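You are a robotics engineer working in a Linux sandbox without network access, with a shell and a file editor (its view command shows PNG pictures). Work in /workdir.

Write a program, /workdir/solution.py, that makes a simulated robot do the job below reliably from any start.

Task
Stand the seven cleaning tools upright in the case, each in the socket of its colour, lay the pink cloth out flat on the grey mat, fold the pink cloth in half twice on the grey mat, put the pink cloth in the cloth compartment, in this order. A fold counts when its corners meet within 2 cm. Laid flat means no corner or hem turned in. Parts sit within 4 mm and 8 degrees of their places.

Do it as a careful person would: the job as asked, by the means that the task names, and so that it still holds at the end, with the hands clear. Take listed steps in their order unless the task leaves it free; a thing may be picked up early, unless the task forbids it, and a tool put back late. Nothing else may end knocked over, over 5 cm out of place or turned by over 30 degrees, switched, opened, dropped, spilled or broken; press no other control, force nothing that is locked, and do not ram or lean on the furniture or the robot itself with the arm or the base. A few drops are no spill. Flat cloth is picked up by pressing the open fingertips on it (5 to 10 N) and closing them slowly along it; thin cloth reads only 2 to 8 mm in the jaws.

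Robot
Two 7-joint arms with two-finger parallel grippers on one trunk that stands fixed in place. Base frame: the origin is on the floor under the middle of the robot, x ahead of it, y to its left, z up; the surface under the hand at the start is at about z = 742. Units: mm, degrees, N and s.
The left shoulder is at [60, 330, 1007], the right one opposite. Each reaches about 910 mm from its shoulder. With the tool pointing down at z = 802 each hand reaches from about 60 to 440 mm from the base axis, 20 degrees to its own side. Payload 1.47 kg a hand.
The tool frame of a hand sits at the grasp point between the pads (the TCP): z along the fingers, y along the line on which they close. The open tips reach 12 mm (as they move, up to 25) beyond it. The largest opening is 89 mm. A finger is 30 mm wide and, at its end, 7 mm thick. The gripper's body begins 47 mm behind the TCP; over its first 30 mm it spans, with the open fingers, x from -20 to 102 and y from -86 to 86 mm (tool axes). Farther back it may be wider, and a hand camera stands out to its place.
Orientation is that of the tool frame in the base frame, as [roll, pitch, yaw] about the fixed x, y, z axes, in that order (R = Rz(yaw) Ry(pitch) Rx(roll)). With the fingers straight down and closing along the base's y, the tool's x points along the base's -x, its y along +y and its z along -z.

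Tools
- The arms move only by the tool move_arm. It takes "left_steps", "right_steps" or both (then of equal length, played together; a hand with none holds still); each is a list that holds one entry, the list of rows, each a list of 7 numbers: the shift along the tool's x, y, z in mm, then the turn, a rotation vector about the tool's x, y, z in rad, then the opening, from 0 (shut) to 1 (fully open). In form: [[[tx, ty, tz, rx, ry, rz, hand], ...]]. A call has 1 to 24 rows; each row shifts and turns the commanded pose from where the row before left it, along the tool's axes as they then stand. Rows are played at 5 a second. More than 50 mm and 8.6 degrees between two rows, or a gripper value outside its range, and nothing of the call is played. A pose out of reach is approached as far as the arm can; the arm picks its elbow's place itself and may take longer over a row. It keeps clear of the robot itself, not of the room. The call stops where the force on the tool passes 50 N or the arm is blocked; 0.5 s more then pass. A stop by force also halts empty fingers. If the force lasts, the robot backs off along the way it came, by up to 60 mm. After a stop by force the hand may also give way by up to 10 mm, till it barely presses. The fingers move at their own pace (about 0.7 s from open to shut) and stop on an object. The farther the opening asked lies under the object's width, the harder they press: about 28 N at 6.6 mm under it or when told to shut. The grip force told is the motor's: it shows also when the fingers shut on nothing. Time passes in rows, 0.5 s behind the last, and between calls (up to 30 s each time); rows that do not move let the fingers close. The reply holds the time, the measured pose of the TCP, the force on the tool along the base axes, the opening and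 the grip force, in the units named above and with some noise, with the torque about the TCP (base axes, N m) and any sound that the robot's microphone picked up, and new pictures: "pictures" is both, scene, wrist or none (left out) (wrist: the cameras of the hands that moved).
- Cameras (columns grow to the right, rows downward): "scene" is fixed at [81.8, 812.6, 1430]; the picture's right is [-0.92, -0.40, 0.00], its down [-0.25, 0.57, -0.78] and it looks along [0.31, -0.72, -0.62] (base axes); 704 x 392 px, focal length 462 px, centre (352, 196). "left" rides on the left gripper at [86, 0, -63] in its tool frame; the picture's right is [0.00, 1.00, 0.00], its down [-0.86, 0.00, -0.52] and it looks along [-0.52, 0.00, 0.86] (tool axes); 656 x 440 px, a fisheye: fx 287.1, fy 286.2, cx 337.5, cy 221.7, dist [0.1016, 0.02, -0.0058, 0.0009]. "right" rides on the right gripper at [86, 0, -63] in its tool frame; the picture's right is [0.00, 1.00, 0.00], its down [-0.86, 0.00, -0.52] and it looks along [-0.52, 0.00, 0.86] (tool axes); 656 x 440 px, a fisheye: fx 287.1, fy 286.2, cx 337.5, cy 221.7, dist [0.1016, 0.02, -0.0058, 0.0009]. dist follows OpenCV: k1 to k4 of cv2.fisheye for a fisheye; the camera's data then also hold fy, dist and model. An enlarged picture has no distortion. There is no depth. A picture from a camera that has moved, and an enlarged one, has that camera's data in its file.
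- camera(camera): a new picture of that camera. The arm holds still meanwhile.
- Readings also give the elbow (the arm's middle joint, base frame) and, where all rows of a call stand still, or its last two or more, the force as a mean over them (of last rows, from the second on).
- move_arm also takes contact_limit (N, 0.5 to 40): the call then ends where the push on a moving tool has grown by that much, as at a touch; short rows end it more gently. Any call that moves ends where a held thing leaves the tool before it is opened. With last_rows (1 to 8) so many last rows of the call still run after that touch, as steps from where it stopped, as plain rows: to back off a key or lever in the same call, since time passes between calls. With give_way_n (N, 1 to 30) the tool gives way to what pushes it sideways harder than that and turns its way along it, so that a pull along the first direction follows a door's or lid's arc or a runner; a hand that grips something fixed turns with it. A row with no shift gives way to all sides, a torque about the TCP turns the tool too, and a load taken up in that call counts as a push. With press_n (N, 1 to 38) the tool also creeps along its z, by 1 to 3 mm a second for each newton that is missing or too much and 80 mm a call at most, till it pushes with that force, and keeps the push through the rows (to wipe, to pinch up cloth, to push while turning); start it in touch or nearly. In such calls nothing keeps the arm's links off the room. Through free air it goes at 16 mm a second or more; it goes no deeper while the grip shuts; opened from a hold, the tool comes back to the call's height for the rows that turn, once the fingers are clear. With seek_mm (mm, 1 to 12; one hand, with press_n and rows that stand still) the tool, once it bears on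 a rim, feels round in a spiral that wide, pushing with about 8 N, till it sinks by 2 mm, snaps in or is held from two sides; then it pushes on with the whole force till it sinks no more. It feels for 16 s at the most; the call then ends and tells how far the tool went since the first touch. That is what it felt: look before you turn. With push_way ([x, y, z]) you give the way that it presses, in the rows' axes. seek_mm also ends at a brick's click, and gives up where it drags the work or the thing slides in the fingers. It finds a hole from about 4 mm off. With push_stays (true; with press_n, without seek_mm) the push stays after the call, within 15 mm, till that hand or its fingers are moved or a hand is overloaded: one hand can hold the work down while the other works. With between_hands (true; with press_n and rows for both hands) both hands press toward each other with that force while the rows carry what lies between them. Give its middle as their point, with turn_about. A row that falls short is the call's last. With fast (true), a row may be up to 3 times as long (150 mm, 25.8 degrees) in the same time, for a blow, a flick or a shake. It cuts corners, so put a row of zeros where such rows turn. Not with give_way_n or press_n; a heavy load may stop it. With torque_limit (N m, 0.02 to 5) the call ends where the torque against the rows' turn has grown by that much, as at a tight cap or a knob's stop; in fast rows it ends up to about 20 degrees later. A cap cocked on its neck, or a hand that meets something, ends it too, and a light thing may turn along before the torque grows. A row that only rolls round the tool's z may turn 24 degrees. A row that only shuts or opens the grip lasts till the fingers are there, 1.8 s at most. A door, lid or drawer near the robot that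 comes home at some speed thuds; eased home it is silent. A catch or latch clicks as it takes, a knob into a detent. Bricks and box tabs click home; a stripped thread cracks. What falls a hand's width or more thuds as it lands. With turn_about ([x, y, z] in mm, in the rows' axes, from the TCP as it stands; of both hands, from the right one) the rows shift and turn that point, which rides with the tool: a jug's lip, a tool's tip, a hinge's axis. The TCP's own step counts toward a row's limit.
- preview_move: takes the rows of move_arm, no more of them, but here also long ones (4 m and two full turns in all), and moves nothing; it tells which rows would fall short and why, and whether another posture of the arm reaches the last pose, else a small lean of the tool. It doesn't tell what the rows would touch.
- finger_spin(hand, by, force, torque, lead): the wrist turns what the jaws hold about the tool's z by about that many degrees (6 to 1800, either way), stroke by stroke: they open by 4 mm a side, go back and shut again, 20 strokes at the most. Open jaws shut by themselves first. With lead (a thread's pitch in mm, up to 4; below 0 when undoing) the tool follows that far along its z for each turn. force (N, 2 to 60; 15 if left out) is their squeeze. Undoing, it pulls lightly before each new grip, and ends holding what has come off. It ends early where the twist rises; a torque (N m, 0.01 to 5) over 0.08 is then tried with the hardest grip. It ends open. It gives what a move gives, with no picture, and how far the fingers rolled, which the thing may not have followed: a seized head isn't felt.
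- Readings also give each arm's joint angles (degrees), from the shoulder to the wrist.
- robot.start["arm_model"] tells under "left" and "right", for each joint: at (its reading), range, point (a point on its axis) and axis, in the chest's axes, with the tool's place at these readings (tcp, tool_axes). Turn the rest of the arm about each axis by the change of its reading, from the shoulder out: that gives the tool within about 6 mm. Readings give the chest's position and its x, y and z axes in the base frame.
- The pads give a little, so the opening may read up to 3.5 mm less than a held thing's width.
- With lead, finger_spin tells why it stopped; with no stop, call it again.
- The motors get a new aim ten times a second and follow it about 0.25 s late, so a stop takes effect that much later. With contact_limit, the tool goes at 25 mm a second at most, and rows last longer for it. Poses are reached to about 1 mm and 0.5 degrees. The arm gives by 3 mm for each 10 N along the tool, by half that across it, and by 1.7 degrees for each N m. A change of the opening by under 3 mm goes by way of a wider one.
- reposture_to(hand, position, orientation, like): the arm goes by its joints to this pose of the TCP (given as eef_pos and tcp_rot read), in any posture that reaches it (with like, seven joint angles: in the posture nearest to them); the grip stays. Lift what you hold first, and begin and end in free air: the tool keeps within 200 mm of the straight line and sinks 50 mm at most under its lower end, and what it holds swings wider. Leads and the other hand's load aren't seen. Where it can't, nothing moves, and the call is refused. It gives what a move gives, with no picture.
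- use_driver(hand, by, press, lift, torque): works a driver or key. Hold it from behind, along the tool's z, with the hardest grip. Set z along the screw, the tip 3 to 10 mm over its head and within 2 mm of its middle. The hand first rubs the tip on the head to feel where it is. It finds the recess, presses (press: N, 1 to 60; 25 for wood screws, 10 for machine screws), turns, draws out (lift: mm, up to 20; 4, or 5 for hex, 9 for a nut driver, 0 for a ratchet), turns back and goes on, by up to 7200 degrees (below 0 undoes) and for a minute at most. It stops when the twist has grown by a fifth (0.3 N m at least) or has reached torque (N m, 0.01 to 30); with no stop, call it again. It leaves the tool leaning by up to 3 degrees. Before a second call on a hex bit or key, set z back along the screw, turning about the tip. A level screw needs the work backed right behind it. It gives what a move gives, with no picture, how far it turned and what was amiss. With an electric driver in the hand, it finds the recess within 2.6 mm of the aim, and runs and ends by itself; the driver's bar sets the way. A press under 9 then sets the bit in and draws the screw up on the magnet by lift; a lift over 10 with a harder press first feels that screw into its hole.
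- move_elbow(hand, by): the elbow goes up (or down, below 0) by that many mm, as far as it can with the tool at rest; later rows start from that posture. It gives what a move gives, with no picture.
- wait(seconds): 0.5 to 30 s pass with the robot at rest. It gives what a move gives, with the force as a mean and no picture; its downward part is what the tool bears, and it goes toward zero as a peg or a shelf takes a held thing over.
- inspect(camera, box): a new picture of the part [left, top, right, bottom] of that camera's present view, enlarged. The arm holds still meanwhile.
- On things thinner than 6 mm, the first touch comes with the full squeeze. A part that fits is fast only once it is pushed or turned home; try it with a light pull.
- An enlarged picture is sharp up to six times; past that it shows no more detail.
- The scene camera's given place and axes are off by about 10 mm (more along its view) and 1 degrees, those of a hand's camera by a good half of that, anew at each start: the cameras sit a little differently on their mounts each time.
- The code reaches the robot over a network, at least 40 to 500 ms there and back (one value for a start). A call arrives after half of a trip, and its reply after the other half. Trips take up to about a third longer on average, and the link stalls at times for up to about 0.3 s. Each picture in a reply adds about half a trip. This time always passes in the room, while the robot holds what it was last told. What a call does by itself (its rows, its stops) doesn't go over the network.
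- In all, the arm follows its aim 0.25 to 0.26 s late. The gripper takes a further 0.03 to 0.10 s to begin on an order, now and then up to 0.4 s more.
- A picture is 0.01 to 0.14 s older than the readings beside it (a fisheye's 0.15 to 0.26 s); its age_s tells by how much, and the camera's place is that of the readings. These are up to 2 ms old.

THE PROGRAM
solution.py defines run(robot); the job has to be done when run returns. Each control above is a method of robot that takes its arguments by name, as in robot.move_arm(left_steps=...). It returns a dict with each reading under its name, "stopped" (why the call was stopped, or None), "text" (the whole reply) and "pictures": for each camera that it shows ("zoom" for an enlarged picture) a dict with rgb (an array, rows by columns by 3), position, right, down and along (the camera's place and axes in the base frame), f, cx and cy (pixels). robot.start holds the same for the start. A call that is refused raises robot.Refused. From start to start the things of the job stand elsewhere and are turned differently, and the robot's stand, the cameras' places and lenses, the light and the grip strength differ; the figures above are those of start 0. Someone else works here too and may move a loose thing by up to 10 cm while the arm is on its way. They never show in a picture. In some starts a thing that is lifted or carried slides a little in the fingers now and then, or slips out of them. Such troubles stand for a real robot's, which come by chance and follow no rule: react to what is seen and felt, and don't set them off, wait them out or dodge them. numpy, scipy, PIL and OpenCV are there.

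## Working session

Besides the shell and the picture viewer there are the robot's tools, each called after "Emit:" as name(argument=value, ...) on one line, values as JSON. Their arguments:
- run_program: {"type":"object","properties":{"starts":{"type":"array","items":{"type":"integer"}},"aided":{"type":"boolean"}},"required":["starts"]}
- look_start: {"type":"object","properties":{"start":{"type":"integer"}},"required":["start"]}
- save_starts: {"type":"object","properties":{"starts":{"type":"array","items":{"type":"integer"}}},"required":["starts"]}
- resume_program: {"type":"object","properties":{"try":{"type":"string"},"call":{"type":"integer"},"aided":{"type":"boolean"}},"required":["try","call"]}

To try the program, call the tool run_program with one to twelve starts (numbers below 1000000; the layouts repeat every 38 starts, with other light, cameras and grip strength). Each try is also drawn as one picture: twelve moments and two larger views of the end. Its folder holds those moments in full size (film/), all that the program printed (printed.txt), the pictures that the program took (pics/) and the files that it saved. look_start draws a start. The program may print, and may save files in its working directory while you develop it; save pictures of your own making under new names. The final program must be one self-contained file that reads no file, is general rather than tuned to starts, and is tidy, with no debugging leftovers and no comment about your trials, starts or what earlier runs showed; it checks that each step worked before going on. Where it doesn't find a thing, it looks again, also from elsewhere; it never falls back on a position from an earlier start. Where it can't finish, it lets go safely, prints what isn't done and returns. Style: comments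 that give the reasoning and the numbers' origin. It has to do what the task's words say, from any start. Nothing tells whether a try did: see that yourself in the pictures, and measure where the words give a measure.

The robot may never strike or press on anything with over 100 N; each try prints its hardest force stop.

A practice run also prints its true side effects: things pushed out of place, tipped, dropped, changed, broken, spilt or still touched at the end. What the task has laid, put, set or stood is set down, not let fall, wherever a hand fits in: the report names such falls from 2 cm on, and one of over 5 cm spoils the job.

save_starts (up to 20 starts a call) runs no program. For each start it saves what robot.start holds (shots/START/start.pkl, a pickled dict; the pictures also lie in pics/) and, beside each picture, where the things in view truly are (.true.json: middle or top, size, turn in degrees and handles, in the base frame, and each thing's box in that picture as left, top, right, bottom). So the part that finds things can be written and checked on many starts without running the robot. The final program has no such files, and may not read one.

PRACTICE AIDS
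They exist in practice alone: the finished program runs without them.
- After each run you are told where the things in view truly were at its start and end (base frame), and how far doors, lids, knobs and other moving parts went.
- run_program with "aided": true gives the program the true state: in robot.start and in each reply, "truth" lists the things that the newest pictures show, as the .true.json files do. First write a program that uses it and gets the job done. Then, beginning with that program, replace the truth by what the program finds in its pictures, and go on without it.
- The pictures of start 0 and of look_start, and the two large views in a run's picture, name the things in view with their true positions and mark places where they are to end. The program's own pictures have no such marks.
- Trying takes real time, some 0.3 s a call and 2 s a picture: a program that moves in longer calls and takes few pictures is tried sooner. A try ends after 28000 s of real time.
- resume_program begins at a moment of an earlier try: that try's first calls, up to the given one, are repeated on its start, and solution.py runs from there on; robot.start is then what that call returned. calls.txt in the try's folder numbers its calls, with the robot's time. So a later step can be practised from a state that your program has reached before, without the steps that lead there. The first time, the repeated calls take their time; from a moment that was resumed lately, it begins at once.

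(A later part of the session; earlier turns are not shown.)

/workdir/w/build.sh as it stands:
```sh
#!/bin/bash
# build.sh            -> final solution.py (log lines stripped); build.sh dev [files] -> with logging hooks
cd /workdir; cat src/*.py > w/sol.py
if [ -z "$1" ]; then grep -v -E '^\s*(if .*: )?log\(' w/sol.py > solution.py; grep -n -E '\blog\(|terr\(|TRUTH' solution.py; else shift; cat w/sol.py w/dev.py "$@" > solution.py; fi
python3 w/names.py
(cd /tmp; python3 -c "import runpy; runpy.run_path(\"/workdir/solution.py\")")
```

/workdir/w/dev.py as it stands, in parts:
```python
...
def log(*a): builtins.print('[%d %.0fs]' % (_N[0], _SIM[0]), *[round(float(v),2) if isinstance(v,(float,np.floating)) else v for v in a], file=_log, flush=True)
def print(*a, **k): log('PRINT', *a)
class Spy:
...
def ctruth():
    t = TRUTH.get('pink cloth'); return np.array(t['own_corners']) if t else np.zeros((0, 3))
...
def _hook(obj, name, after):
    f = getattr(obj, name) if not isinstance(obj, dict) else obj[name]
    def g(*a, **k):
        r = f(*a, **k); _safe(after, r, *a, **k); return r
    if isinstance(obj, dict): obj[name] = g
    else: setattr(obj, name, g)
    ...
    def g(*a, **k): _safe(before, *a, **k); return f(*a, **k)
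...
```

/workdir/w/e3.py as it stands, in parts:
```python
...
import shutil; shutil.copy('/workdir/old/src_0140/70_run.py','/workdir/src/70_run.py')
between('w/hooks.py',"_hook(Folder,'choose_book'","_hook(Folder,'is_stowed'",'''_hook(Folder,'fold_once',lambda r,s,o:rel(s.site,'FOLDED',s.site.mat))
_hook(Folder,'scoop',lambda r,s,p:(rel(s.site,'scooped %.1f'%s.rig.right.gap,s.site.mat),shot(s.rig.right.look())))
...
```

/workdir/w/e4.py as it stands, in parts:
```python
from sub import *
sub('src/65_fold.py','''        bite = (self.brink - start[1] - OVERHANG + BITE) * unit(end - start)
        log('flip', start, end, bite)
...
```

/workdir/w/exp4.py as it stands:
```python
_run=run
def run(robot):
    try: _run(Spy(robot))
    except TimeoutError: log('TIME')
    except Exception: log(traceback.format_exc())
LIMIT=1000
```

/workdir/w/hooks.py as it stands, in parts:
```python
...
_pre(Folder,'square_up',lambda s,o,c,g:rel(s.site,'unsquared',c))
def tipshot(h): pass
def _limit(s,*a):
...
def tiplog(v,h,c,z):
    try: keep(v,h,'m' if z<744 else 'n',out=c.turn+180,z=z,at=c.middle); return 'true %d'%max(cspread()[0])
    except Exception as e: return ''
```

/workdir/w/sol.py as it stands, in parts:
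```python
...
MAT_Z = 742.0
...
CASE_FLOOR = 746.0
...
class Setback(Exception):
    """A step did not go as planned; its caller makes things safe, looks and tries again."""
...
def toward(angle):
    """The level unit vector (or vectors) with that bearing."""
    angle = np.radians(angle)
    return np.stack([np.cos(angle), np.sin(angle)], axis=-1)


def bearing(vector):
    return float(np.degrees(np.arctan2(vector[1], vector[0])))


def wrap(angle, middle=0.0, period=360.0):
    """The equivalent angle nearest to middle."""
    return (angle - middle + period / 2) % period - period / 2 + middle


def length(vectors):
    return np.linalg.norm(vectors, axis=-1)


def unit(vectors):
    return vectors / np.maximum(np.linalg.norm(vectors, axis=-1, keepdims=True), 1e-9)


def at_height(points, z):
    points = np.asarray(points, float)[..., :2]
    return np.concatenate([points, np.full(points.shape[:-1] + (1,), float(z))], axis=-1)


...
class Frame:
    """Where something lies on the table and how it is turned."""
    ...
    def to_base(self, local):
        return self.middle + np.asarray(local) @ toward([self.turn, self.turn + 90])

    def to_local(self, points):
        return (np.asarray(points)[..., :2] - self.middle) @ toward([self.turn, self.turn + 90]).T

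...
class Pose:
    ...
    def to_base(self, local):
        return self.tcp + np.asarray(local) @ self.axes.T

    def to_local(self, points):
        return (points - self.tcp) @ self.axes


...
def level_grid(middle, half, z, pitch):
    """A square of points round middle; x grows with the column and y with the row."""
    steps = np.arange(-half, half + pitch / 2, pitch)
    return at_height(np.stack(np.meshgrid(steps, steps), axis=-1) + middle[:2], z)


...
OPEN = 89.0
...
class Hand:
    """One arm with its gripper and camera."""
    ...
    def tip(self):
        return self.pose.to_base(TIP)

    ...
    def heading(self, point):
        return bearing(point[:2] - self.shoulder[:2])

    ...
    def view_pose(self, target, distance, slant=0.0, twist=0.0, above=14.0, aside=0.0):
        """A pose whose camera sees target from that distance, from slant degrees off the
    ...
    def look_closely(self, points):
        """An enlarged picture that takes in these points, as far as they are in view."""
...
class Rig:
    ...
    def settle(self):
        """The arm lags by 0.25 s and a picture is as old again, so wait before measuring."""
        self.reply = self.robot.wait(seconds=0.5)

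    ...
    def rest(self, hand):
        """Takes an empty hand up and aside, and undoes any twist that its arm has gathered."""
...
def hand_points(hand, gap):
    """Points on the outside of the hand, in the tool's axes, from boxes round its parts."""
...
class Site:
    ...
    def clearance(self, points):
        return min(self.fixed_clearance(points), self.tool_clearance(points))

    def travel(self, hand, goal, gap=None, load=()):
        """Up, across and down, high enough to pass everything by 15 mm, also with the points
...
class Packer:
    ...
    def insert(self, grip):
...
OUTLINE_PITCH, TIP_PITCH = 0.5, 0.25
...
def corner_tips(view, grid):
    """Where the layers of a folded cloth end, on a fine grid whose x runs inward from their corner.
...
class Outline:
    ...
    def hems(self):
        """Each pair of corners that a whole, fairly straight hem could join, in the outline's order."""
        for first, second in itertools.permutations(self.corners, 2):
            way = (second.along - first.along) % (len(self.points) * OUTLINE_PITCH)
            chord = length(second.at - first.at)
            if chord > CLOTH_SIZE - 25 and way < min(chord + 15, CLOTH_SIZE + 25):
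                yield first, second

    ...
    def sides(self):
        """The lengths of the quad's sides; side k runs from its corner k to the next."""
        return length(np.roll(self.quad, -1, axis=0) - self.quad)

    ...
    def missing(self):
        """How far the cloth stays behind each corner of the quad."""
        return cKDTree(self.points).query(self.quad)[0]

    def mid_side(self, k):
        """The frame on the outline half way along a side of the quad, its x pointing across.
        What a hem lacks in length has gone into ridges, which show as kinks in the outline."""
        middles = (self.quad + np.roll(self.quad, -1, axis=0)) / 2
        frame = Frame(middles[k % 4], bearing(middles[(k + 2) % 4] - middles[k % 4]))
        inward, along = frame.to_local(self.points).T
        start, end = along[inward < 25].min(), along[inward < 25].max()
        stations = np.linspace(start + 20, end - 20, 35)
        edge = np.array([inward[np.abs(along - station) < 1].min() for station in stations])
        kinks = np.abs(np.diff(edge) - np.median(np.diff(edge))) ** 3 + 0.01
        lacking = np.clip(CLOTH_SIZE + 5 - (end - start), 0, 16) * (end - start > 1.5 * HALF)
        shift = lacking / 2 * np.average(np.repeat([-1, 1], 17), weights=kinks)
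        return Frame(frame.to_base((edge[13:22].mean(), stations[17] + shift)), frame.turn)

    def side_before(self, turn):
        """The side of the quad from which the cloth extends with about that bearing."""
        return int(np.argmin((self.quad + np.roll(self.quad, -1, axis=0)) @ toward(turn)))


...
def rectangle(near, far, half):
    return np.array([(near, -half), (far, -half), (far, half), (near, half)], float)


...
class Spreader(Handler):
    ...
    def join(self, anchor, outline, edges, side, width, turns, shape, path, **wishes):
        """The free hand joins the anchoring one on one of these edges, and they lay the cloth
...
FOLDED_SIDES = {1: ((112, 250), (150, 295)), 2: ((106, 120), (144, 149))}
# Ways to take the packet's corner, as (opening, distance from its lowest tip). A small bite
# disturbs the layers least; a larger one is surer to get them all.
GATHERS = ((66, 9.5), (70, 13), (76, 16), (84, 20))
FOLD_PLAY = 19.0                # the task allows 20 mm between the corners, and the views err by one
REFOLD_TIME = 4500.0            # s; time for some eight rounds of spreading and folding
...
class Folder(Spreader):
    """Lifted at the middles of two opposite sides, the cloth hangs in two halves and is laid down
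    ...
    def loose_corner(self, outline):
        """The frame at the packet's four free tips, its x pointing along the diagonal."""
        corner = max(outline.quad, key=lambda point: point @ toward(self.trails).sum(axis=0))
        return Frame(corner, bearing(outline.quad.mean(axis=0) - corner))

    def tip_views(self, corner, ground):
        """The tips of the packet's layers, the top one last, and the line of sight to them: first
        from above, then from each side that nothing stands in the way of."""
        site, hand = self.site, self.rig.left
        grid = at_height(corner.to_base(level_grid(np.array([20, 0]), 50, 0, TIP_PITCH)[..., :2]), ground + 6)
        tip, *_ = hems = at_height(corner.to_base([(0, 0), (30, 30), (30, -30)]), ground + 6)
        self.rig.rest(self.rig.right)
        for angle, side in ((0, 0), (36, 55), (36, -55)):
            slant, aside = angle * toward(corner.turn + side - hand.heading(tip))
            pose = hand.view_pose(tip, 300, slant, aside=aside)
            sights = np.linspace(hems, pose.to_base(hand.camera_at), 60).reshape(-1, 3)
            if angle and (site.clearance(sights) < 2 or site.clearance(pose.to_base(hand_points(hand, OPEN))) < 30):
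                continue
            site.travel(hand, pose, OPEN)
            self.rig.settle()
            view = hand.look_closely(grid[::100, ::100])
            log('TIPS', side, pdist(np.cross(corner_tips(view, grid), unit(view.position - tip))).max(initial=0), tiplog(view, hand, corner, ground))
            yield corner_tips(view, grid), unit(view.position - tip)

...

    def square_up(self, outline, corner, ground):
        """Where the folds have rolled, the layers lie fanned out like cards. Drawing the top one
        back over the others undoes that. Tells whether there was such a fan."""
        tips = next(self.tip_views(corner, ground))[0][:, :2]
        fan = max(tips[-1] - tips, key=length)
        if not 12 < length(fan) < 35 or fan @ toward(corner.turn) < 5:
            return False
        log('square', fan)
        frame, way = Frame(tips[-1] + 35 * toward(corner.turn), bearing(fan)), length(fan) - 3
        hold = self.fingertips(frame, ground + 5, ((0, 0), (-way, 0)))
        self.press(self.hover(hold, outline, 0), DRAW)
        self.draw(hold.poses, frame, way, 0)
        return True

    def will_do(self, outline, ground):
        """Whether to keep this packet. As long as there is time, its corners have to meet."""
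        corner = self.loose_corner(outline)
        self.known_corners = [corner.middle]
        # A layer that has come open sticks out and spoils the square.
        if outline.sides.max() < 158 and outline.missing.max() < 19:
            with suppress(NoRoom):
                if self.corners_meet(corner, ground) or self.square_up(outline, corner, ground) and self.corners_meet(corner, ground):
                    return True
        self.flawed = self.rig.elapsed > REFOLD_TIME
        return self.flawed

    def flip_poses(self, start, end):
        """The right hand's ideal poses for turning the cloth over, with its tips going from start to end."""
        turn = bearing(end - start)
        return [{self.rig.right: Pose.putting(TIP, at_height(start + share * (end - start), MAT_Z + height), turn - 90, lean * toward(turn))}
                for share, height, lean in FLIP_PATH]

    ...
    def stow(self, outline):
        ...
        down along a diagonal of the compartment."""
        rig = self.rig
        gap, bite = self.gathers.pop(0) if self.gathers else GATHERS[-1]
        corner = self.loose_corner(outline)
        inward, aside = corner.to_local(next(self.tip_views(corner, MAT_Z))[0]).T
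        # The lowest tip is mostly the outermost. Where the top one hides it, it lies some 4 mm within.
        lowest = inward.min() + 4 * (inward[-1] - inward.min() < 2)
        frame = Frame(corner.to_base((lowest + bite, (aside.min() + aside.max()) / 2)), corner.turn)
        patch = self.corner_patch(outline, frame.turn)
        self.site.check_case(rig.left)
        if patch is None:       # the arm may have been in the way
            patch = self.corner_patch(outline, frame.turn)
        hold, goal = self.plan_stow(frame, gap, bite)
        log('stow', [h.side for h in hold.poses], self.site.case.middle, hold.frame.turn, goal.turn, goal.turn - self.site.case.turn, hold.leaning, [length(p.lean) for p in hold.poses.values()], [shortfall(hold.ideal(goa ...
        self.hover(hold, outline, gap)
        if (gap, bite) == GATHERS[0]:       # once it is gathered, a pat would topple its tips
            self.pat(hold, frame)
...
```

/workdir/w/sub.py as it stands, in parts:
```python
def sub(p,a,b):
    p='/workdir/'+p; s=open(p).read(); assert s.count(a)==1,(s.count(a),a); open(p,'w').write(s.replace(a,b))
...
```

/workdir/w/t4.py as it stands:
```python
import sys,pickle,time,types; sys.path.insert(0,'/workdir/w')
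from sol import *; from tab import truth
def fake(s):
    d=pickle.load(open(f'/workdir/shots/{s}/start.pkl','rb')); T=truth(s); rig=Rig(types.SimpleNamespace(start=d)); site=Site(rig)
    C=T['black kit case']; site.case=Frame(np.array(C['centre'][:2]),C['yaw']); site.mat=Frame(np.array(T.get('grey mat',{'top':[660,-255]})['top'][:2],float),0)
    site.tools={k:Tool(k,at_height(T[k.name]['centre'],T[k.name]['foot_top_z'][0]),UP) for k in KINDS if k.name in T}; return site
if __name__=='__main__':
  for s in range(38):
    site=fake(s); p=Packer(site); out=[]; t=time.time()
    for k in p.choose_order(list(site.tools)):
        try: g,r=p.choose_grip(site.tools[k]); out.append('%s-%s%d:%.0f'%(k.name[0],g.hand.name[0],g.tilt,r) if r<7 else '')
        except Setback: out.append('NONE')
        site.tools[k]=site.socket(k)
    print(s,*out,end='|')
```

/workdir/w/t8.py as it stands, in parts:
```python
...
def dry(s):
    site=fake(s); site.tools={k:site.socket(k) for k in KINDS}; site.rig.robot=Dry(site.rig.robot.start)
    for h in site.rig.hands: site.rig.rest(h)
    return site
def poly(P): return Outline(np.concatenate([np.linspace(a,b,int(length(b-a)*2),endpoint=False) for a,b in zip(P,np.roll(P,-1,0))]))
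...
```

```bash
cd /workdir && cat src/10_base.py && grep -n "def travel" -A48 src/35_site.py && grep -n "def clearance" -A22 src/35_site.py
```

```text
"""Packs the cleaning kit: seven tools into their sockets, then the cloth, spread and folded.

Everything is found with the two hand cameras, which are first calibrated on the case's
coloured rings. Every step is a loop of look, act, look again, so a thing that was moved or
that slipped is simply found anew. Lengths are in mm and angles in degrees, in the base frame.
"""
import itertools
from contextlib import suppress
from dataclasses import dataclass, replace
from functools import cached_property, lru_cache

import cv2
import numpy as np
from scipy.ndimage import gaussian_filter1d, map_coordinates, maximum_filter1d
from scipy.optimize import least_squares
from scipy.spatial import cKDTree
from scipy.spatial.distance import pdist
from scipy.spatial.transform import Rotation

# ------------------------------------------------------------------------------------------
# The workplace and the things (sizes as measured; their places are always looked for)
# ------------------------------------------------------------------------------------------
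TABLE_Z = 740.0
MAT_Z = 742.0
MAT_SIZE = np.array([380.0, 360.0])
TABLE_FROM_MAT = np.array([[-210.0, -192.0], [320.0, 650.0]])     # its corners; a wall is behind
CASE_SIZE = np.array([298.0, 188.0])
CASE_TOP = 770.0
CASE_FLOOR = 746.0
COMPARTMENT_AT = np.array([55.0, 0.0])     # in the case's axes, x along its length
COMPARTMENT_SIZE = 180.0
RING_WIDTH = 4.0
SOCKET_PLAY = 1.0                   # a socket's radius exceeds its tool's by this much
CLOTH_SIZE = 275.0                  # as it lies; it stretches to 280
HALF = CLOTH_SIZE / 2
CLOTH_HUE = 335.0
UP = np.array([0.0, 0.0, 1.0])


@dataclass(frozen=True)
class Kind:
    """A cleaning tool: a coloured cylinder with a neutral top, and the socket it belongs in."""
    name: str
    hue: float          # of body and ring, in white light
    socket: tuple       # in the case's axes
    radius: float
    rims: tuple         # (radius, height) of each edge round it, from the top of the body up

    @property
    def body(self):
        return self.rims[0][1]

    @property
    def height(self):
        return self.rims[-1][1]

    @property
    def shoulder(self):
        """The height up to which it has its full width."""
        return max(height for radius, height in self.rims if radius >= self.radius)


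KINDS = (       # in packing order: those held lowest go first, while there is most room
    Kind("green gel pot", 129, (-69, 23), 18, ((18.3, 44), (18.3, 54.5), (16.8, 56))),
    Kind("purple dropper bottle", 268, (-122, -62), 13, ((13, 52), (7, 58.5), (7, 68), (2.5, 79))),
    Kind("yellow keyboard brush", 42, (-69, 69), 10, ((10, 58), (8.2, 66), (8, 86))),
    Kind("blue screen spray", 222, (-122, 62), 16, ((16, 74), (8, 82), (6, 86), (6, 96), (5, 97))),
    Kind("teal lens pen", 181, (-69, -69), 9.5, ((9.8, 64), (9.8, 74.5), (8.3, 76))),
    Kind("orange swab tube", 19, (-69, -26), 12, ((12.3, 72), (12.3, 82.5), (10.8, 84))),
    Kind("red air duster", 2, (-122, 0), 17, ((17, 82), (8, 90), (6, 94), (6, 104), (5, 105))),
)


class Setback(Exception):
    """A step did not go as planned; its caller makes things safe, looks and tries again."""


class FellShort(Setback):
    """An arm could not get to its pose, or was held off by the other one."""


class NoRoom(Setback):
    """No way to do a step has both room and reach; nothing has moved yet."""


class Astray(Setback):
    """The cloth has to be brought back to the middle of the mat."""


class Slipped(Setback):
    """A hand does not hold what it should."""


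# ------------------------------------------------------------------------------------------
# Geometry
# ------------------------------------------------------------------------------------------
def toward(angle):
    """The level unit vector (or vectors) with that bearing."""
    angle = np.radians(angle)
    return np.stack([np.cos(angle), np.sin(angle)], axis=-1)


def bearing(vector):
    return float(np.degrees(np.arctan2(vector[1], vector[0])))


def wrap(angle, middle=0.0, period=360.0):
    """The equivalent angle nearest to middle."""
    return (angle - middle + period / 2) % period - period / 2 + middle


def length(vectors):
    return np.linalg.norm(vectors, axis=-1)


def unit(vectors):
    return vectors / np.maximum(np.linalg.norm(vectors, axis=-1, keepdims=True), 1e-9)


def at_height(points, z):
    points = np.asarray(points, float)[..., :2]
    return np.concatenate([points, np.full(points.shape[:-1] + (1,), float(z))], axis=-1)


def swing(lean):
    """The rotation that swings what hangs down out along a level vector, by its length in degrees."""
    return Rotation.from_rotvec([lean[1], -lean[0], 0], degrees=True)


def outside(*excess):
    """The distance from a box or cylinder, given by how much a point exceeds each extent."""
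    excess = np.array(excess)
    return np.linalg.norm(np.maximum(excess, 0), axis=0) + np.minimum(excess.max(axis=0), 0)


@dataclass(frozen=True)
class Frame:
    """Where something lies on the table and how it is turned."""
    middle: np.ndarray
    turn: float

    def to_base(self, local):
        return self.middle + np.asarray(local) @ toward([self.turn, self.turn + 90])

    def to_local(self, points):
        return (np.asarray(points)[..., :2] - self.middle) @ toward([self.turn, self.turn + 90]).T

    def corners(self, size):
        return self.to_base(np.array([[-1, -1], [1, -1], [1, 1], [-1, 1]]) * size / 2)


@dataclass(frozen=True)
class Pose:
    """A hand's pose. From straight down, with its camera on the side that yaw points to, the
    fingers swing out by lean. Unlike roll, pitch and yaw these numbers blend smoothly, and yaw
    tells which way the wrist turns."""
    tcp: np.ndarray
    yaw: float
    lean: np.ndarray = (0.0, 0.0)

    @cached_property
    def axes(self):
        return (swing(self.lean) * Rotation.from_euler("xz", [180, self.yaw], degrees=True)).as_matrix()

    @classmethod
    def with_axes(cls, tcp, axes, rough_yaw):
        lean = np.degrees(np.arccos(np.clip(-axes[2, 2], -1, 1))) * toward(bearing(axes[:, 2]))
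        return cls(tcp, wrap(bearing(swing(-lean).apply(axes[:, 0])), rough_yaw), lean)

    @classmethod
    def putting(cls, local, point, yaw, lean=(0.0, 0.0)):
        """The pose that puts a point given in the tool's axes on a point in the room."""
        return cls(point - cls(point, yaw, lean).axes @ local, yaw, lean)

    def __add__(self, shift):
        return Pose(self.tcp + shift, self.yaw, self.lean)

    def moved_with(self, start, end):
        """The same pose on a thing that has moved from one frame on the table to another."""
        turn = Frame(np.zeros(2), end.turn - start.turn)
        return Pose(at_height(end.to_base(start.to_local(self.tcp)), self.tcp[2]),
                    self.yaw + turn.turn, turn.to_base(self.lean))

    def to_base(self, local):
        return self.tcp + np.asarray(local) @ self.axes.T

    def to_local(self, points):
        return (points - self.tcp) @ self.axes


# ------------------------------------------------------------------------------------------
# Pictures
# ------------------------------------------------------------------------------------------
class View:
    """A picture with its camera, corrected by mount (a shift and a turn in the camera's axes)
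    and by white (the colour in which it shows a neutral surface)."""

    def __init__(self, picture, mount, white=1.0):
        self.picture, self.white = picture, white
        given = np.array([picture["right"], picture["down"], picture["along"]])
        self.position = picture["position"] + mount[:3] @ given
        self.axes = Rotation.from_rotvec(mount[3:] @ given, degrees=True).apply(given)
        self.focal = np.array([picture["f"], picture.get("fy", picture["f"])])
        self.centre = np.array([picture["cx"], picture["cy"]]) - 0.75       # as array indices
        self.size = np.array(picture["rgb"].shape[1::-1])

    @cached_property
    def rgb(self):
        return (np.asarray(self.picture["rgb"]) / self.white).astype(np.float32)

    def _image_radius(self, angle):
        if self.picture.get("model") != "fisheye":
            return np.tan(np.minimum(angle, 1.5))
        return angle * np.polyval([*self.picture["dist"][::-1], 1.0], angle ** 2)

    def project(self, points):
        seen = (np.asarray(points) - self.position) @ self.axes.T
        angle = np.arctan2(length(seen[..., :2]), seen[..., 2])
        return self.centre + self.focal * unit(seen[..., :2]) * self._image_radius(angle)[..., None]

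    def on_level(self, pixels, z):
        """Where the rays of these pixels meet the level z."""
        offset = (pixels - self.centre) / self.focal
        angles = np.linspace(0, 1.5, 1500)
        angle = np.interp(length(offset), self._image_radius(angles), angles)[..., None]
        rays = np.concatenate([unit(offset) * np.sin(angle), np.cos(angle)], axis=-1) @ self.axes
        return self.position + rays * (z - self.position[2]) / rays[..., 2:]

    def shows(self, points):
        pixels = self.project(points)
        return np.all((pixels >= 0) & (pixels <= self.size - 1), axis=-1)

    def sample(self, image, points):
        """A one-channel image's values where these points appear (0 outside the picture)."""
        pixels = self.project(points)
        return map_coordinates(image, [pixels[..., 1], pixels[..., 0]], order=1)

    def resample(self, image, grid):
        """The image as it falls on a grid of points, such as that of level_grid."""
        pixels = self.project(grid).astype(np.float32)
        return cv2.remap(image, pixels[..., 0], pixels[..., 1], cv2.INTER_LINEAR)


def level_grid(middle, half, z, pitch):
    """A square of points round middle; x grows with the column and y with the row."""
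    steps = np.arange(-half, half + pitch / 2, pitch)
    return at_height(np.stack(np.meshgrid(steps, steps), axis=-1) + middle[:2], z)


def peak(image):
    return np.unravel_index(np.argmax(image), image.shape)


81:    def travel(self, hand, goal, gap=None, load=()):
82-        """Up, across and down, high enough to pass everything by 15 mm, also with the points
83-        of a load. The way across curves round the shoulder, where the arm can't go."""
84-        start = hand.pose
85-        points = np.concatenate([hand_points(hand, max(hand.gap, gap or 0)), start.to_local(np.reshape(load, (-1, 3)))])
86-        for height in min(start.tcp[2], goal.tcp[2]) + np.arange(0, 190, 10):
87-            ends = [[hand.heading(pose.tcp), length((pose.tcp - hand.shoulder)[:2]), max(pose.tcp[2], height),
88-                     wrap(pose.yaw, hand.heading(pose.tcp)), *pose.lean] for pose in (start, goal)]
89-            path = [hand.raised(Pose(at_height(hand.shoulder[:2] + radius * toward(heading), z), yaw, np.array(lean)), 0)
90-                    for heading, radius, z, yaw, *lean in np.linspace(*ends, 31)]
91-            if all(self.clearance(pose.to_base(points)) > 15 for pose in path):
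92-                break
93-        self.rig.move(hand.to(path[0], stride=25))
94-        self.rig.move(*(hand.to(pose, gap) for pose in path[10::10]), hand.to(goal, stride=30))
95-
96-    def look_down(self, hand, place, distance=400, slant=0):
97-        self.rig.move(hand.to(hand.view_pose(at_height(place, TABLE_Z), distance, slant), OPEN))
98-        self.rig.settle()
99-        return hand.look()
100-
101-    def search(self, hand, spot, name):
102-        """Looks at the table from one place after another on this hand's side."""
103-        for x, y in ((540, 220), (680, 300), (440, 150), (600, 60), (600, 450)):
104-            view = self.look_down(hand, (x, 80 + y * hand.side))
105-            found = spot(view)
106-            if found:
107-                return found
108-        raise Setback(f"the {name} was not found")
109-
110-    def balance_white(self, hand):
111-        """The table round the case is neutral, so its colour is that of the light and camera."""
112-        view = hand.look()
113-        points = at_height(self.case.middle + 230 * toward(np.arange(0, 360, 2)), TABLE_Z)
114-        colours = np.stack([view.sample(channel, points) for channel in cv2.split(view.picture["rgb"])], axis=1)
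115-        colours = colours[view.shows(points) & (colours.max(axis=1) < 250)].astype(float)
116-        if len(colours) > 10:
117-            light = colours[colours.min(axis=1) >= np.median(colours.min(axis=1))]
118-            hand.white = np.clip(np.median(light / light.mean(axis=1, keepdims=True), axis=0), 0.85, 1.15)
119-
120-    def calibrate(self, hand, views, doubt):
121-        """The given camera poses are off by more than the sockets' play. Seen from several
122-        sides and distances, the rings fix both the camera's true mount and the case."""
123-        sightings = []
124-        for distance, slant, twist in views:
125-            field = socket_field(self.case)
126-            self.rig.move(hand.to(hand.view_pose(field.mean(axis=0), distance, slant, twist, above=8)))
127-            self.rig.settle()
128-            if not sightings:
129-                self.balance_white(hand)
78:    def clearance(self, points):
79-        return min(self.fixed_clearance(points), self.tool_clearance(points))
80-
81-    def travel(self, hand, goal, gap=None, load=()):
82-        """Up, across and down, high enough to pass everything by 15 mm, also with the points
83-        of a load. The way across curves round the shoulder, where the arm can't go."""
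84-        start = hand.pose
85-        points = np.concatenate([hand_points(hand, max(hand.gap, gap or 0)), start.to_local(np.reshape(load, (-1, 3)))])
86-        for height in min(start.tcp[2], goal.tcp[2]) + np.arange(0, 190, 10):
87-            ends = [[hand.heading(pose.tcp), length((pose.tcp - hand.shoulder)[:2]), max(pose.tcp[2], height),
88-                     wrap(pose.yaw, hand.heading(pose.tcp)), *pose.lean] for pose in (start, goal)]
89-            path = [hand.raised(Pose(at_height(hand.shoulder[:2] + radius * toward(heading), z), yaw, np.array(lean)), 0)
90-                    for heading, radius, z, yaw, *lean in np.linspace(*ends, 31)]
91-            if all(self.clearance(pose.to_base(points)) > 15 for pose in path):
92-                break
93-        self.rig.move(hand.to(path[0], stride=25))
94-        self.rig.move(*(hand.to(pose, gap) for pose in path[10::10]), hand.to(goal, stride=30))
95-
96-    def look_down(self, hand, place, distance=400, slant=0):
97-        self.rig.move(hand.to(hand.view_pose(at_height(place, TABLE_Z), distance, slant), OPEN))
98-        self.rig.settle()
99-        return hand.look()
100-
```

```bash
cd /workdir && cat w/t41.py; cat w/t8.py | head -60; cat w/t40.py
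```

```text
from t8 import *
import sol
from multiprocessing import Pool
def go(s):
    out=[]
    for t in (45,-45,135,-135):
        site=dry(s); f=Folder(site); rig=site.rig
        sol.log=lambda *a: None
        sol.Outline.still_in=lambda *a: True; sol.Hand.look=lambda *a: None
        o=poly(site.case.to_base(COMPARTMENT_AT+rectangle(-67,67,67)))
        site.search=lambda *a:o; sol.Outline.seen=lambda *a:o
        P=f.pinch
        f.known_corners=[site.case.to_base(COMPARTMENT_AT+95*toward(t))]; K=f.known_corners[0]
        def p2(poses): out.append(' '.join('%s%d/%d'%(h.name[0],length(p.lean),length(p.to_base(TIP)[:2]-K)) for h,p in poses.items())); P(poses)
        f.pinch=p2
        def stop(*a): raise TimeoutError
        f.far_edges=stop
        try: f.fetch(); out.append('OLD')
        except TimeoutError: pass
        except Setback as e: out.append('SETBACK %s'%e)
    return s,site.case.middle.round(),round(site.case.turn),*out
with Pool(6) as p:
    for l in p.map(go,range(38)): print(*l)
# dry run of the cloth motions with a kinematic fake robot
from t4 import *
class Dry:
    def __init__(s,start): s.start=start; s.r=dict(start); s.n=0
    def move_arm(s,**k):
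        for h,side in (('left',1),('right',-1)):
            for row in k.get(h+'_steps',[[]])[0][:4 if k.get('contact_limit')==2 else 99]:
                assert length(np.array(row[:3]))<50.01 and np.degrees(length(np.array(row[3:6])))<8.61,row
                R=Rotation.from_euler('xyz',s.r[h+'_tcp_rot'],degrees=True)
                s.r[h+'_eef_pos']=s.r[h+'_eef_pos']+R.apply(row[:3]); s.r[h+'_tcp_rot']=(R*Rotation.from_rotvec(row[3:6])).as_euler('xyz',degrees=True); s.r[h+'_finger_gap']=max(2.4,89*row[6]); s.r[h+'_joint angles']=EASY_POSTURE
        s.n+=len(next(iter(k.values()))[0])*.2+.5
        s.r['stopped']='as much as was asked' if k.get('contact_limit')==2 else None; return s.r
    def __getattr__(s,n): return lambda **k: s.r
def dry(s):
    site=fake(s); site.tools={k:site.socket(k) for k in KINDS}; site.rig.robot=Dry(site.rig.robot.start)
    for h in site.rig.hands: site.rig.rest(h)
    return site
def poly(P): return Outline(np.concatenate([np.linspace(a,b,int(length(b-a)*2),endpoint=False) for a,b in zip(P,np.roll(P,-1,0))]))
if __name__=='__main__':
  for s in (0,1,11,16):
    site=dry(s); f=Folder(site); M=site.mat.to_base
    outs=iter([poly(M([(-60,-60),(60,-60),(60,60),(-60,60)])),poly(M([(-165,140),(40,-125),(140,-115),(130,-20)])),poly(M([(-140,140),(-140,-140),(140,-140),(140,140)]))])
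    f.look=lambda *a: next(outs); import sol; sol.log=print; t=time.time()
    f.spread(); print(s,site.rig.robot.n,time.time()-t)
import sys,glob,pickle,re
def log(*a): pass
exec(''.join(open(f).read() for f in sorted(glob.glob('/workdir/src/*.py'))))
np.set_printoptions(precision=0,suppress=True,linewidth=200)
mx=lambda P:length(P[:,None]-P).max()
for f in sorted(glob.glob('/workdir/runs/099_*/[mn]0*.pkl')+glob.glob('/workdir/runs/1[01]*/[mn][0-9]*.pkl')):
    d=pickle.load(open(f,'rb')); pic=dict(d['pic'],rgb=cv2.imdecode(d['png'],1)); v=View(pic,np.zeros(6),d['white']); v.position,v.axes=d['position'],d['axes']
    if 'at' not in d: continue
    c=Frame(np.array(d['at'])[:2],d['out']-180); z=d['z']; tip=at_height(c.middle,z+6)
    ang=np.degrees(np.arccos(unit(v.position-tip)[2]))
    if ang>22: continue
    grid=at_height(c.to_base(level_grid(np.array([20,0]),50,0,TIP_PITCH)[...,:2]),z+6)
    T=c.to_local(corner_tips(v,grid)); C=d['truth']; C=C[np.argsort(C[:,2])]; L=np.c_[c.to_local(C),C[:,2]-z]
    fan=max(T-T[-1],key=length); drag=unit(fan)*min(length(fan)-4,15) if length(fan)>12 else 0*fan
    A=L+np.outer([0,1/3,2/3,1],np.r_[drag,0])
    print(f[14:].replace('start',''),'a%2d'%ang,'meas %2d true %2d'%(mx(T),mx(L)),'toperr',T[-1]-L[3,:2],'O-b %4.1f'%(L[0,0]-T[:,0].min()),'quad-b %4.1f'%L[0,0],'lat %3d %3d'%(L[0,1],L[0,1]-(T[:,1].min()+T[:,1].max())/2),'fan',fan,'->%d'%mx(A) if length(drag) else '')
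```

```bash
cd /workdir && cp -r src old/src_1030 && cat > w/ed.py <<'EOF'
import sys; sys.path.insert(0,'w')
from sub import sub
def cut(path,a,b,new):
    s=open(path).read(); i=s.index(a); j=s.index(b,i); open(path,'w').write(s[:i]+new+s[j:])
F='src/65_fold.py'
cut(F,'    def tip_views(','    def flip_poses(','''    def tip_views(self, corner, ground, views):
        """The tips of the packet's layers and the line of sight to them, in each of these views
        that nothing stands in the way of."""
        site, hand = self.site, self.rig.left
        grid = at_height(corner.to_base(level_grid(np.array([20, 0]), 50, 0, TIP_PITCH)[..., :2]), ground + 6)
        tip, *_ = hems = at_height(corner.to_base([(0, 0), (30, 30), (30, -30)]), ground + 6)
        self.rig.rest(self.rig.right)
        for angle, side, distance in views:
            turn = corner.turn + side - hand.heading(tip)
            slant, aside = angle * toward(turn)
            # From close by, the fingers only clear the table with the camera behind them.
            twist = np.clip(wrap(turn + 180), -130, 130) * (distance < 300)
            pose = hand.view_pose(tip, distance, slant, twist, aside=aside)
            sights = np.linspace(hems, pose.to_base(hand.camera_at), 60).reshape(-1, 3)
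            if angle and (site.clearance(sights) < 2 or site.clearance(pose.to_base(hand_points(hand, OPEN))) < 25):
                continue
            try:
                site.travel(hand, pose, OPEN)
            except FellShort:
                self.rig.rest(hand)
                continue
            self.rig.settle()
            view = hand.look_closely(grid[::100, ::100])
            log('TIPS' if views is CHECK_VIEWS else 'AIMVIEW', side, pdist(np.cross(corner_tips(view, grid), unit(view.position - tip))).max(initial=0), tiplog(view, hand, corner, ground))
            yield corner_tips(view, grid), unit(view.position - tip)

    def corners_meet(self, corner, ground):
        """Each view shows only what lies across its line of sight, so all of them have to agree."""
        return all(len(tips) > 1 and pdist(np.cross(tips, sight)).max() <= FOLD_PLAY
                   for tips, sight in self.tip_views(corner, ground, CHECK_VIEWS))

    def will_do(self, outline, ground):
        """Whether to keep this packet. As long as there is time, its corners have to meet."""
        corner = self.loose_corner(outline)
        self.known_corners = [corner.middle]
        # A layer that has come open sticks out and spoils the square. The lowest one, if it has
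        # slipped from the fingers, ends up turned under and peeps out between the free hems.
        peeping = ground == CASE_FLOOR and outline.waviness(outline.side_before(self.trails[0] + 180)) > 5.7
        log('wavy', outline.waviness(outline.side_before(self.trails[0] + 180)))
        if outline.sides.max() < 158 and outline.missing.max() < 19 and not peeping and self.corners_meet(corner, ground):
            return True
        self.flawed = self.rig.elapsed > REFOLD_TIME
        return self.flawed

    def lowest_tip(self, corner):
        """The corner's frame, moved along the diagonal to the tip that lies on the mat, and
        across it to the middle of all four."""
        for tips, sight in self.tip_views(corner, MAT_Z, AIM_VIEWS):
            inward, aside = corner.to_local(tips - 5 * sight / sight[2]).T
            return Frame(corner.to_base((inward.min(), (aside.min() + aside.max()) / 2)), corner.turn)
        raise Setback("the cloth's corner could not be looked at")

''')
cut(F,'        corner = self.loose_corner(outline)\n        inward, aside','        patch = self.corner_patch','''        corner = self.lowest_tip(self.loose_corner(outline))
        frame = Frame(corner.to_base((bite, 0)), corner.turn)
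''')
sub(F,'GATHERS = ((66, 9.5), (70, 13), (76, 16), (84, 20))\n','''GATHERS = ((66, 9), (68, 11.5), (76, 15), (84, 20))
# Views of that corner, as (angle from the vertical, from the diagonal, distance). Looking in
# low from outside, the camera sees the lowest tip even where the others overhang it.
CHECK_VIEWS = ((0, 0, 300), (36, 55, 300), (36, -55, 300))
AIM_VIEWS = ((42, 0, 180), (36, 0, 250), (0, 0, 300))
''')
sub(F,'''A small bite
# disturbs the layers least; a larger one is surer to get them all.''','''Under 7 mm that
# layer is missed; over 12 mm the others are gathered so thickly that it may slip out.''')
sub('src/50_clothsee.py','''    def mid_side(self, k):''','''    def waviness(self, k):
        """By how much the outline wanders in and out along a side of the quad, short of its ends."""
        start, end = np.roll(self.quad, -k, axis=0)[:2]
        along, inward = Frame((start + end) / 2, bearing(end - start)).to_local(self.points).T
        return np.ptp(np.r_[0, inward[(np.abs(along) < self.sides[k] / 2 - 14) & (inward < 50)]])

    def mid_side(self, k):''')
s=open('w/hooks.py').read(); s=''.join(l for l in s.splitlines(True) if 'square_up' not in l)
s=s.replace("def tipshot","""def _aim(r,s,c):
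    s.rig.robot.camera(camera='scene'); C=ctruth(); C=C[np.argsort(C[:,2])]; log('AIM',np.c_[r.to_local(C),C[:,2]-742].round().astype(int).tolist())
_hook(Folder,'lowest_tip',_aim)
def tipshot""")
open('w/hooks.py','w').write(s)
EOF
python3 w/ed.py && w/build.sh dev w/hooks.py w/exp4.py; cat > w/t43.py <<'EOF'
from t8 import *
import sol
from multiprocessing import Pool
def go(s):
    out=[]
    for tr,dx in ((180,-60),(180,40),(0,-40),(0,60)):
        site=dry(s); f=Folder(site); rig=site.rig
        sol.log=lambda *a: None; sol.tiplog=lambda *a: None
        class V: pass
        def lc(h,g):
            v=V(); v.position=h.pose.to_base(h.camera_at); return v
        sol.Hand.look_closely=lc; sol.corner_tips=lambda v,g:g[200,118:122]
        o=poly(np.array([site.mat.middle[0]+dx,f.brink+116+67])+rectangle(-67,67,67)); f.trails=[tr,90]
        c=f.loose_corner(o)
        try:
            t,sg=next(f.tip_views(c,742,AIM_VIEWS)); h=rig.left
            out.append('a%d s%d d%d l%d tw%d z%d |'%(np.degrees(np.arccos(sg[2])),wrap(bearing(-sg)-c.turn),length(h.pose.to_base(h.camera_at)-t[0]),length(h.pose.lean),wrap(h.pose.yaw-h.heading(h.tip)),h.tip[2]-742))
        except Setback as e: out.append('SETBACK %s'%e)
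    return s,*out
with Pool(6) as p:
    for l in p.map(go,range(38)): print(*l)
EOF
cd w && python3 t43.py; cat rounds.py
```

```text
0 a37 s3 d179 l25 tw-133 z90 | a36 s2 d179 l26 tw-133 z87 | a42 s1 d179 l24 tw92 z95 | a35 s3 d249 l18 tw83 z152 |
1 a35 s1 d179 l28 tw-134 z83 | a36 s-2 d179 l26 tw133 z85 | a42 s-1 d179 l25 tw80 z95 | a40 s18 d179 l25 tw75 z93 |
2 a36 s2 d179 l26 tw-134 z87 | a35 s1 d179 l28 tw-134 z84 | a42 s-2 d179 l25 tw86 z96 | a41 s13 d179 l25 tw81 z95 |
3 a35 s2 d179 l26 tw-134 z85 | a39 s-2 d179 l30 tw133 z84 | a41 s5 d179 l24 tw83 z96 | a41 s20 d179 l26 tw78 z93 |
4 a36 s-2 d179 l26 tw134 z87 | a37 s-3 d179 l25 tw133 z89 | a41 s4 d179 l24 tw74 z96 | a39 s23 d179 l25 tw70 z92 |
5 a35 s2 d179 l27 tw-134 z85 | a39 s-2 d179 l31 tw133 z83 | a41 s5 d179 l24 tw83 z95 | a41 s20 d179 l26 tw78 z92 |
6 a35 s1 d179 l28 tw-135 z83 | a36 s-2 d179 l26 tw134 z87 | a42 s0 d179 l24 tw79 z96 | a41 s4 d179 l24 tw74 z96 |
7 a35 s2 d179 l27 tw-134 z85 | a39 s-2 d179 l30 tw133 z83 | a41 s5 d179 l24 tw83 z95 | a41 s20 d179 l26 tw78 z92 |
8 a35 s1 d179 l28 tw-134 z83 | a36 s-2 d179 l26 tw133 z87 | a42 s-1 d179 l25 tw80 z96 | a40 s18 d179 l25 tw75 z94 |
9 a36 s2 d179 l26 tw-134 z87 | a35 s1 d179 l28 tw-134 z83 | a42 s-2 d179 l25 tw86 z96 | a41 s13 d179 l25 tw81 z95 |
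10 a35 s1 d179 l28 tw-134 z83 | a36 s-2 d179 l26 tw133 z86 | a42 s-1 d179 l25 tw80 z96 | a40 s18 d179 l25 tw75 z94 |
11 a37 s-3 d179 l24 tw133 z90 | a39 s-2 d179 l25 tw132 z91 | a41 s0 d179 l24 tw66 z96 | a37 s19 d179 l22 tw63 z93 |
12 a36 s2 d179 l25 tw-133 z86 | a35 s1 d179 l28 tw-134 z83 | a42 s-2 d179 l25 tw86 z95 | a41 s13 d179 l25 tw81 z94 |
13 a37 s3 d179 l24 tw-133 z90 | a36 s2 d179 l25 tw-133 z87 | a42 s1 d179 l24 tw93 z96 | a35 s2 d249 l18 tw83 z152 |
14 a35 s-2 d179 l27 tw134 z84 | a36 s-3 d179 l25 tw133 z87 | a41 s1 d179 l24 tw76 z95 | a40 s16 d179 l24 tw72 z94 |
15 a35 s1 d179 l28 tw-134 z83 | a36 s-2 d179 l26 tw133 z87 | a42 s-1 d179 l25 tw80 z96 | a40 s18 d179 l25 tw75 z94 |
16 a39 s2 d179 l30 tw-133 z83 | a39 s-2 d179 l31 tw133 z83 | a46 s28 d179 l32 tw84 z89 | a12 s99 d299 l29 tw0 z180 |
17 a39 s2 d179 l30 tw-133 z83 | a39 s-2 d179 l31 tw133 z83 | a46 s28 d179 l32 tw84 z88 | a54 s47 d179 l45 tw80 z73 |
18 a37 s3 d179 l24 tw-133 z91 | a36 s2 d179 l25 tw-133 z87 | a42 s1 d179 l24 tw92 z95 | a35 s2 d249 l18 tw83 z152 |
19 a35 s1 d179 l28 tw-135 z83 | a36 s-2 d179 l26 tw134 z87 | a42 s0 d179 l24 tw79 z96 | a41 s4 d179 l24 tw74 z96 |
20 a36 s2 d179 l26 tw-133 z87 | a35 s1 d179 l28 tw-134 z83 | a42 s-2 d179 l25 tw86 z95 | a41 s13 d179 l25 tw81 z94 |
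21 a35 s2 d179 l27 tw-134 z86 | a39 s-2 d179 l30 tw133 z83 | a41 s5 d179 l24 tw83 z96 | a41 s20 d179 l26 tw78 z93 |
22 a35 s1 d179 l28 tw-134 z83 | a39 s-2 d179 l30 tw133 z85 | a41 s13 d179 l25 tw81 z95 | a43 s32 d179 l31 tw77 z88 |
23 a36 s2 d179 l25 tw-133 z87 | a35 s1 d179 l28 tw-134 z83 | a42 s-2 d179 l25 tw86 z95 | a41 s13 d179 l25 tw81 z94 |
24 a35 s1 d179 l28 tw-134 z83 | a39 s-2 d179 l30 tw133 z84 | a41 s13 d179 l25 tw81 z94 | a43 s32 d179 l31 tw76 z87 |
25 a35 s-2 d179 l27 tw134 z84 | a40 s-2 d179 l29 tw133 z86 | a41 s5 d179 l24 tw77 z96 | a41 s25 d179 l26 tw73 z91 |
26 a35 s-2 d179 l27 tw134 z85 | a36 s-3 d179 l25 tw133 z88 | a41 s1 d179 l24 tw76 z96 | a40 s16 d179 l24 tw72 z94 |
27 a35 s-2 d179 l27 tw134 z85 | a40 s-2 d179 l29 tw133 z86 | a41 s5 d179 l24 tw77 z95 | a41 s25 d179 l27 tw73 z91 |
28 a36 s2 d179 l26 tw-133 z87 | a35 s1 d179 l28 tw-134 z83 | a42 s-2 d179 l25 tw86 z95 | a41 s13 d179 l25 tw81 z94 |
29 a35 s2 d179 l26 tw-134 z86 | a35 s-2 d179 l27 tw134 z84 | a41 s1 d179 l24 tw82 z96 | a41 s5 d179 l24 tw77 z96 |
30 a35 s1 d179 l28 tw-135 z84 | a36 s-2 d179 l26 tw134 z86 | a42 s0 d179 l24 tw78 z96 | a41 s4 d179 l24 tw74 z96 |
31 a35 s1 d179 l28 tw-134 z83 | a39 s-2 d179 l30 tw133 z84 | a41 s13 d179 l25 tw81 z94 | a43 s32 d179 l31 tw76 z87 |
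32 a35 s-2 d179 l26 tw135 z87 | a36 s-3 d179 l25 tw133 z90 | a41 s2 d179 l24 tw76 z98 | a40 s16 d179 l24 tw72 z96 |
33 a36 s2 d179 l26 tw-133 z87 | a39 s2 d179 l31 tw-134 z82 | a42 s-2 d179 l24 tw86 z96 | a41 s13 d179 l25 tw81 z94 |
34 a36 s2 d179 l26 tw-133 z86 | a35 s1 d179 l28 tw-134 z83 | a42 s-2 d179 l24 tw86 z95 | a41 s13 d179 l25 tw81 z94 |
35 a35 s-2 d179 l27 tw134 z85 | a36 s-3 d179 l25 tw133 z88 | a41 s1 d179 l24 tw76 z96 | a39 s16 d179 l24 tw72 z94 |
36 a35 s-2 d179 l27 tw134 z84 | a40 s-2 d179 l29 tw133 z85 | a41 s5 d179 l24 tw77 z95 | a41 s25 d179 l27 tw73 z91 |
37 a35 s1 d179 l28 tw-134 z83 | a36 s-2 d179 l26 tw133 z86 | a42 s-1 d179 l25 tw80 z95 | a40 s18 d179 l25 tw75 z93 |
import sys,re,glob
for d in sorted(sum([glob.glob(f'/workdir/runs/{a}*') for a in sys.argv[1:]],[])):
    out=[];last=''
    for l in open(d+'/log.txt'):
        t=l.split('] ',1)[-1].strip(); w=t.split(); tm=l.split(']')[0].split()[-1] if l.startswith('[') else ''
        if not w or w[0]=='.': continue
        if w[0]=='pinched':
            try: c=[float(x) for x in re.search(r'\[(.*)\]',t)[1].split()]; out.append('%s%s/%d'%(w[1],w[2],(c[0]**2+c[1]**2+(c[2]-22)**2)**.5))
            except Exception: pass
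        if w[0]=='far': out.append('far%d'%float(w[1]))
        if w[0]=='again': out.append('+')
        if w[0]=='end' and last!='end': out.append('E')
        if w[0]=='taut': out.append('T%d'%float(w[2]))
        if w[0]=='PRINT': out.append('<%s %s>'%(tm,t[6:].replace('Setback: ','')[:50]))
        if w[0]=='flat?': out.append('=%d'%(100*float(w[1])))
        if w[0]=='ear' and last!='ear': out.append('ear')
        if w[0]=='fold': out.append('FOLD@'+tm)
        if w[0]=='FOLDED': out.append('F'+w[2])
        if w[0]=='TIPS': out.append('t%d'%float(w[2]))
        if w[0]=='square': out.append('SQ')
        if w[0]=='STOWED': out.append('S%s:%s@%s\n     '%(w[1][0],(re.findall(r'\d+',t.split(']')[0]) or ['?'])[-1],tm))
        if w[0] in('TIME','Traceback','HOOKFAIL'): out.append(w[0])
        last=w[0]
    print(d.split('/')[-1].replace('start',''),' '.join(out).rstrip())
```

```bash
cd /workdir && echo "LIMIT=2700" > w/exp4.py && sed -i "s/if w\[0\]=='square': out.append('SQ')/if w[0]=='AIM': out.append('aim'+re.findall(r'-?\\\\d+',t)[0])\n        if w[0]=='wavy': out.append('w%d'%float(w[1]))/" w/rounds.py && grep -n "aim" w/rounds.py && w/build.sh dev w/hooks.py w/exp4.py
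```

```text
20:        if w[0]=='AIM': out.append('aim'+re.findall(r'-?\d+',t)[0])
```

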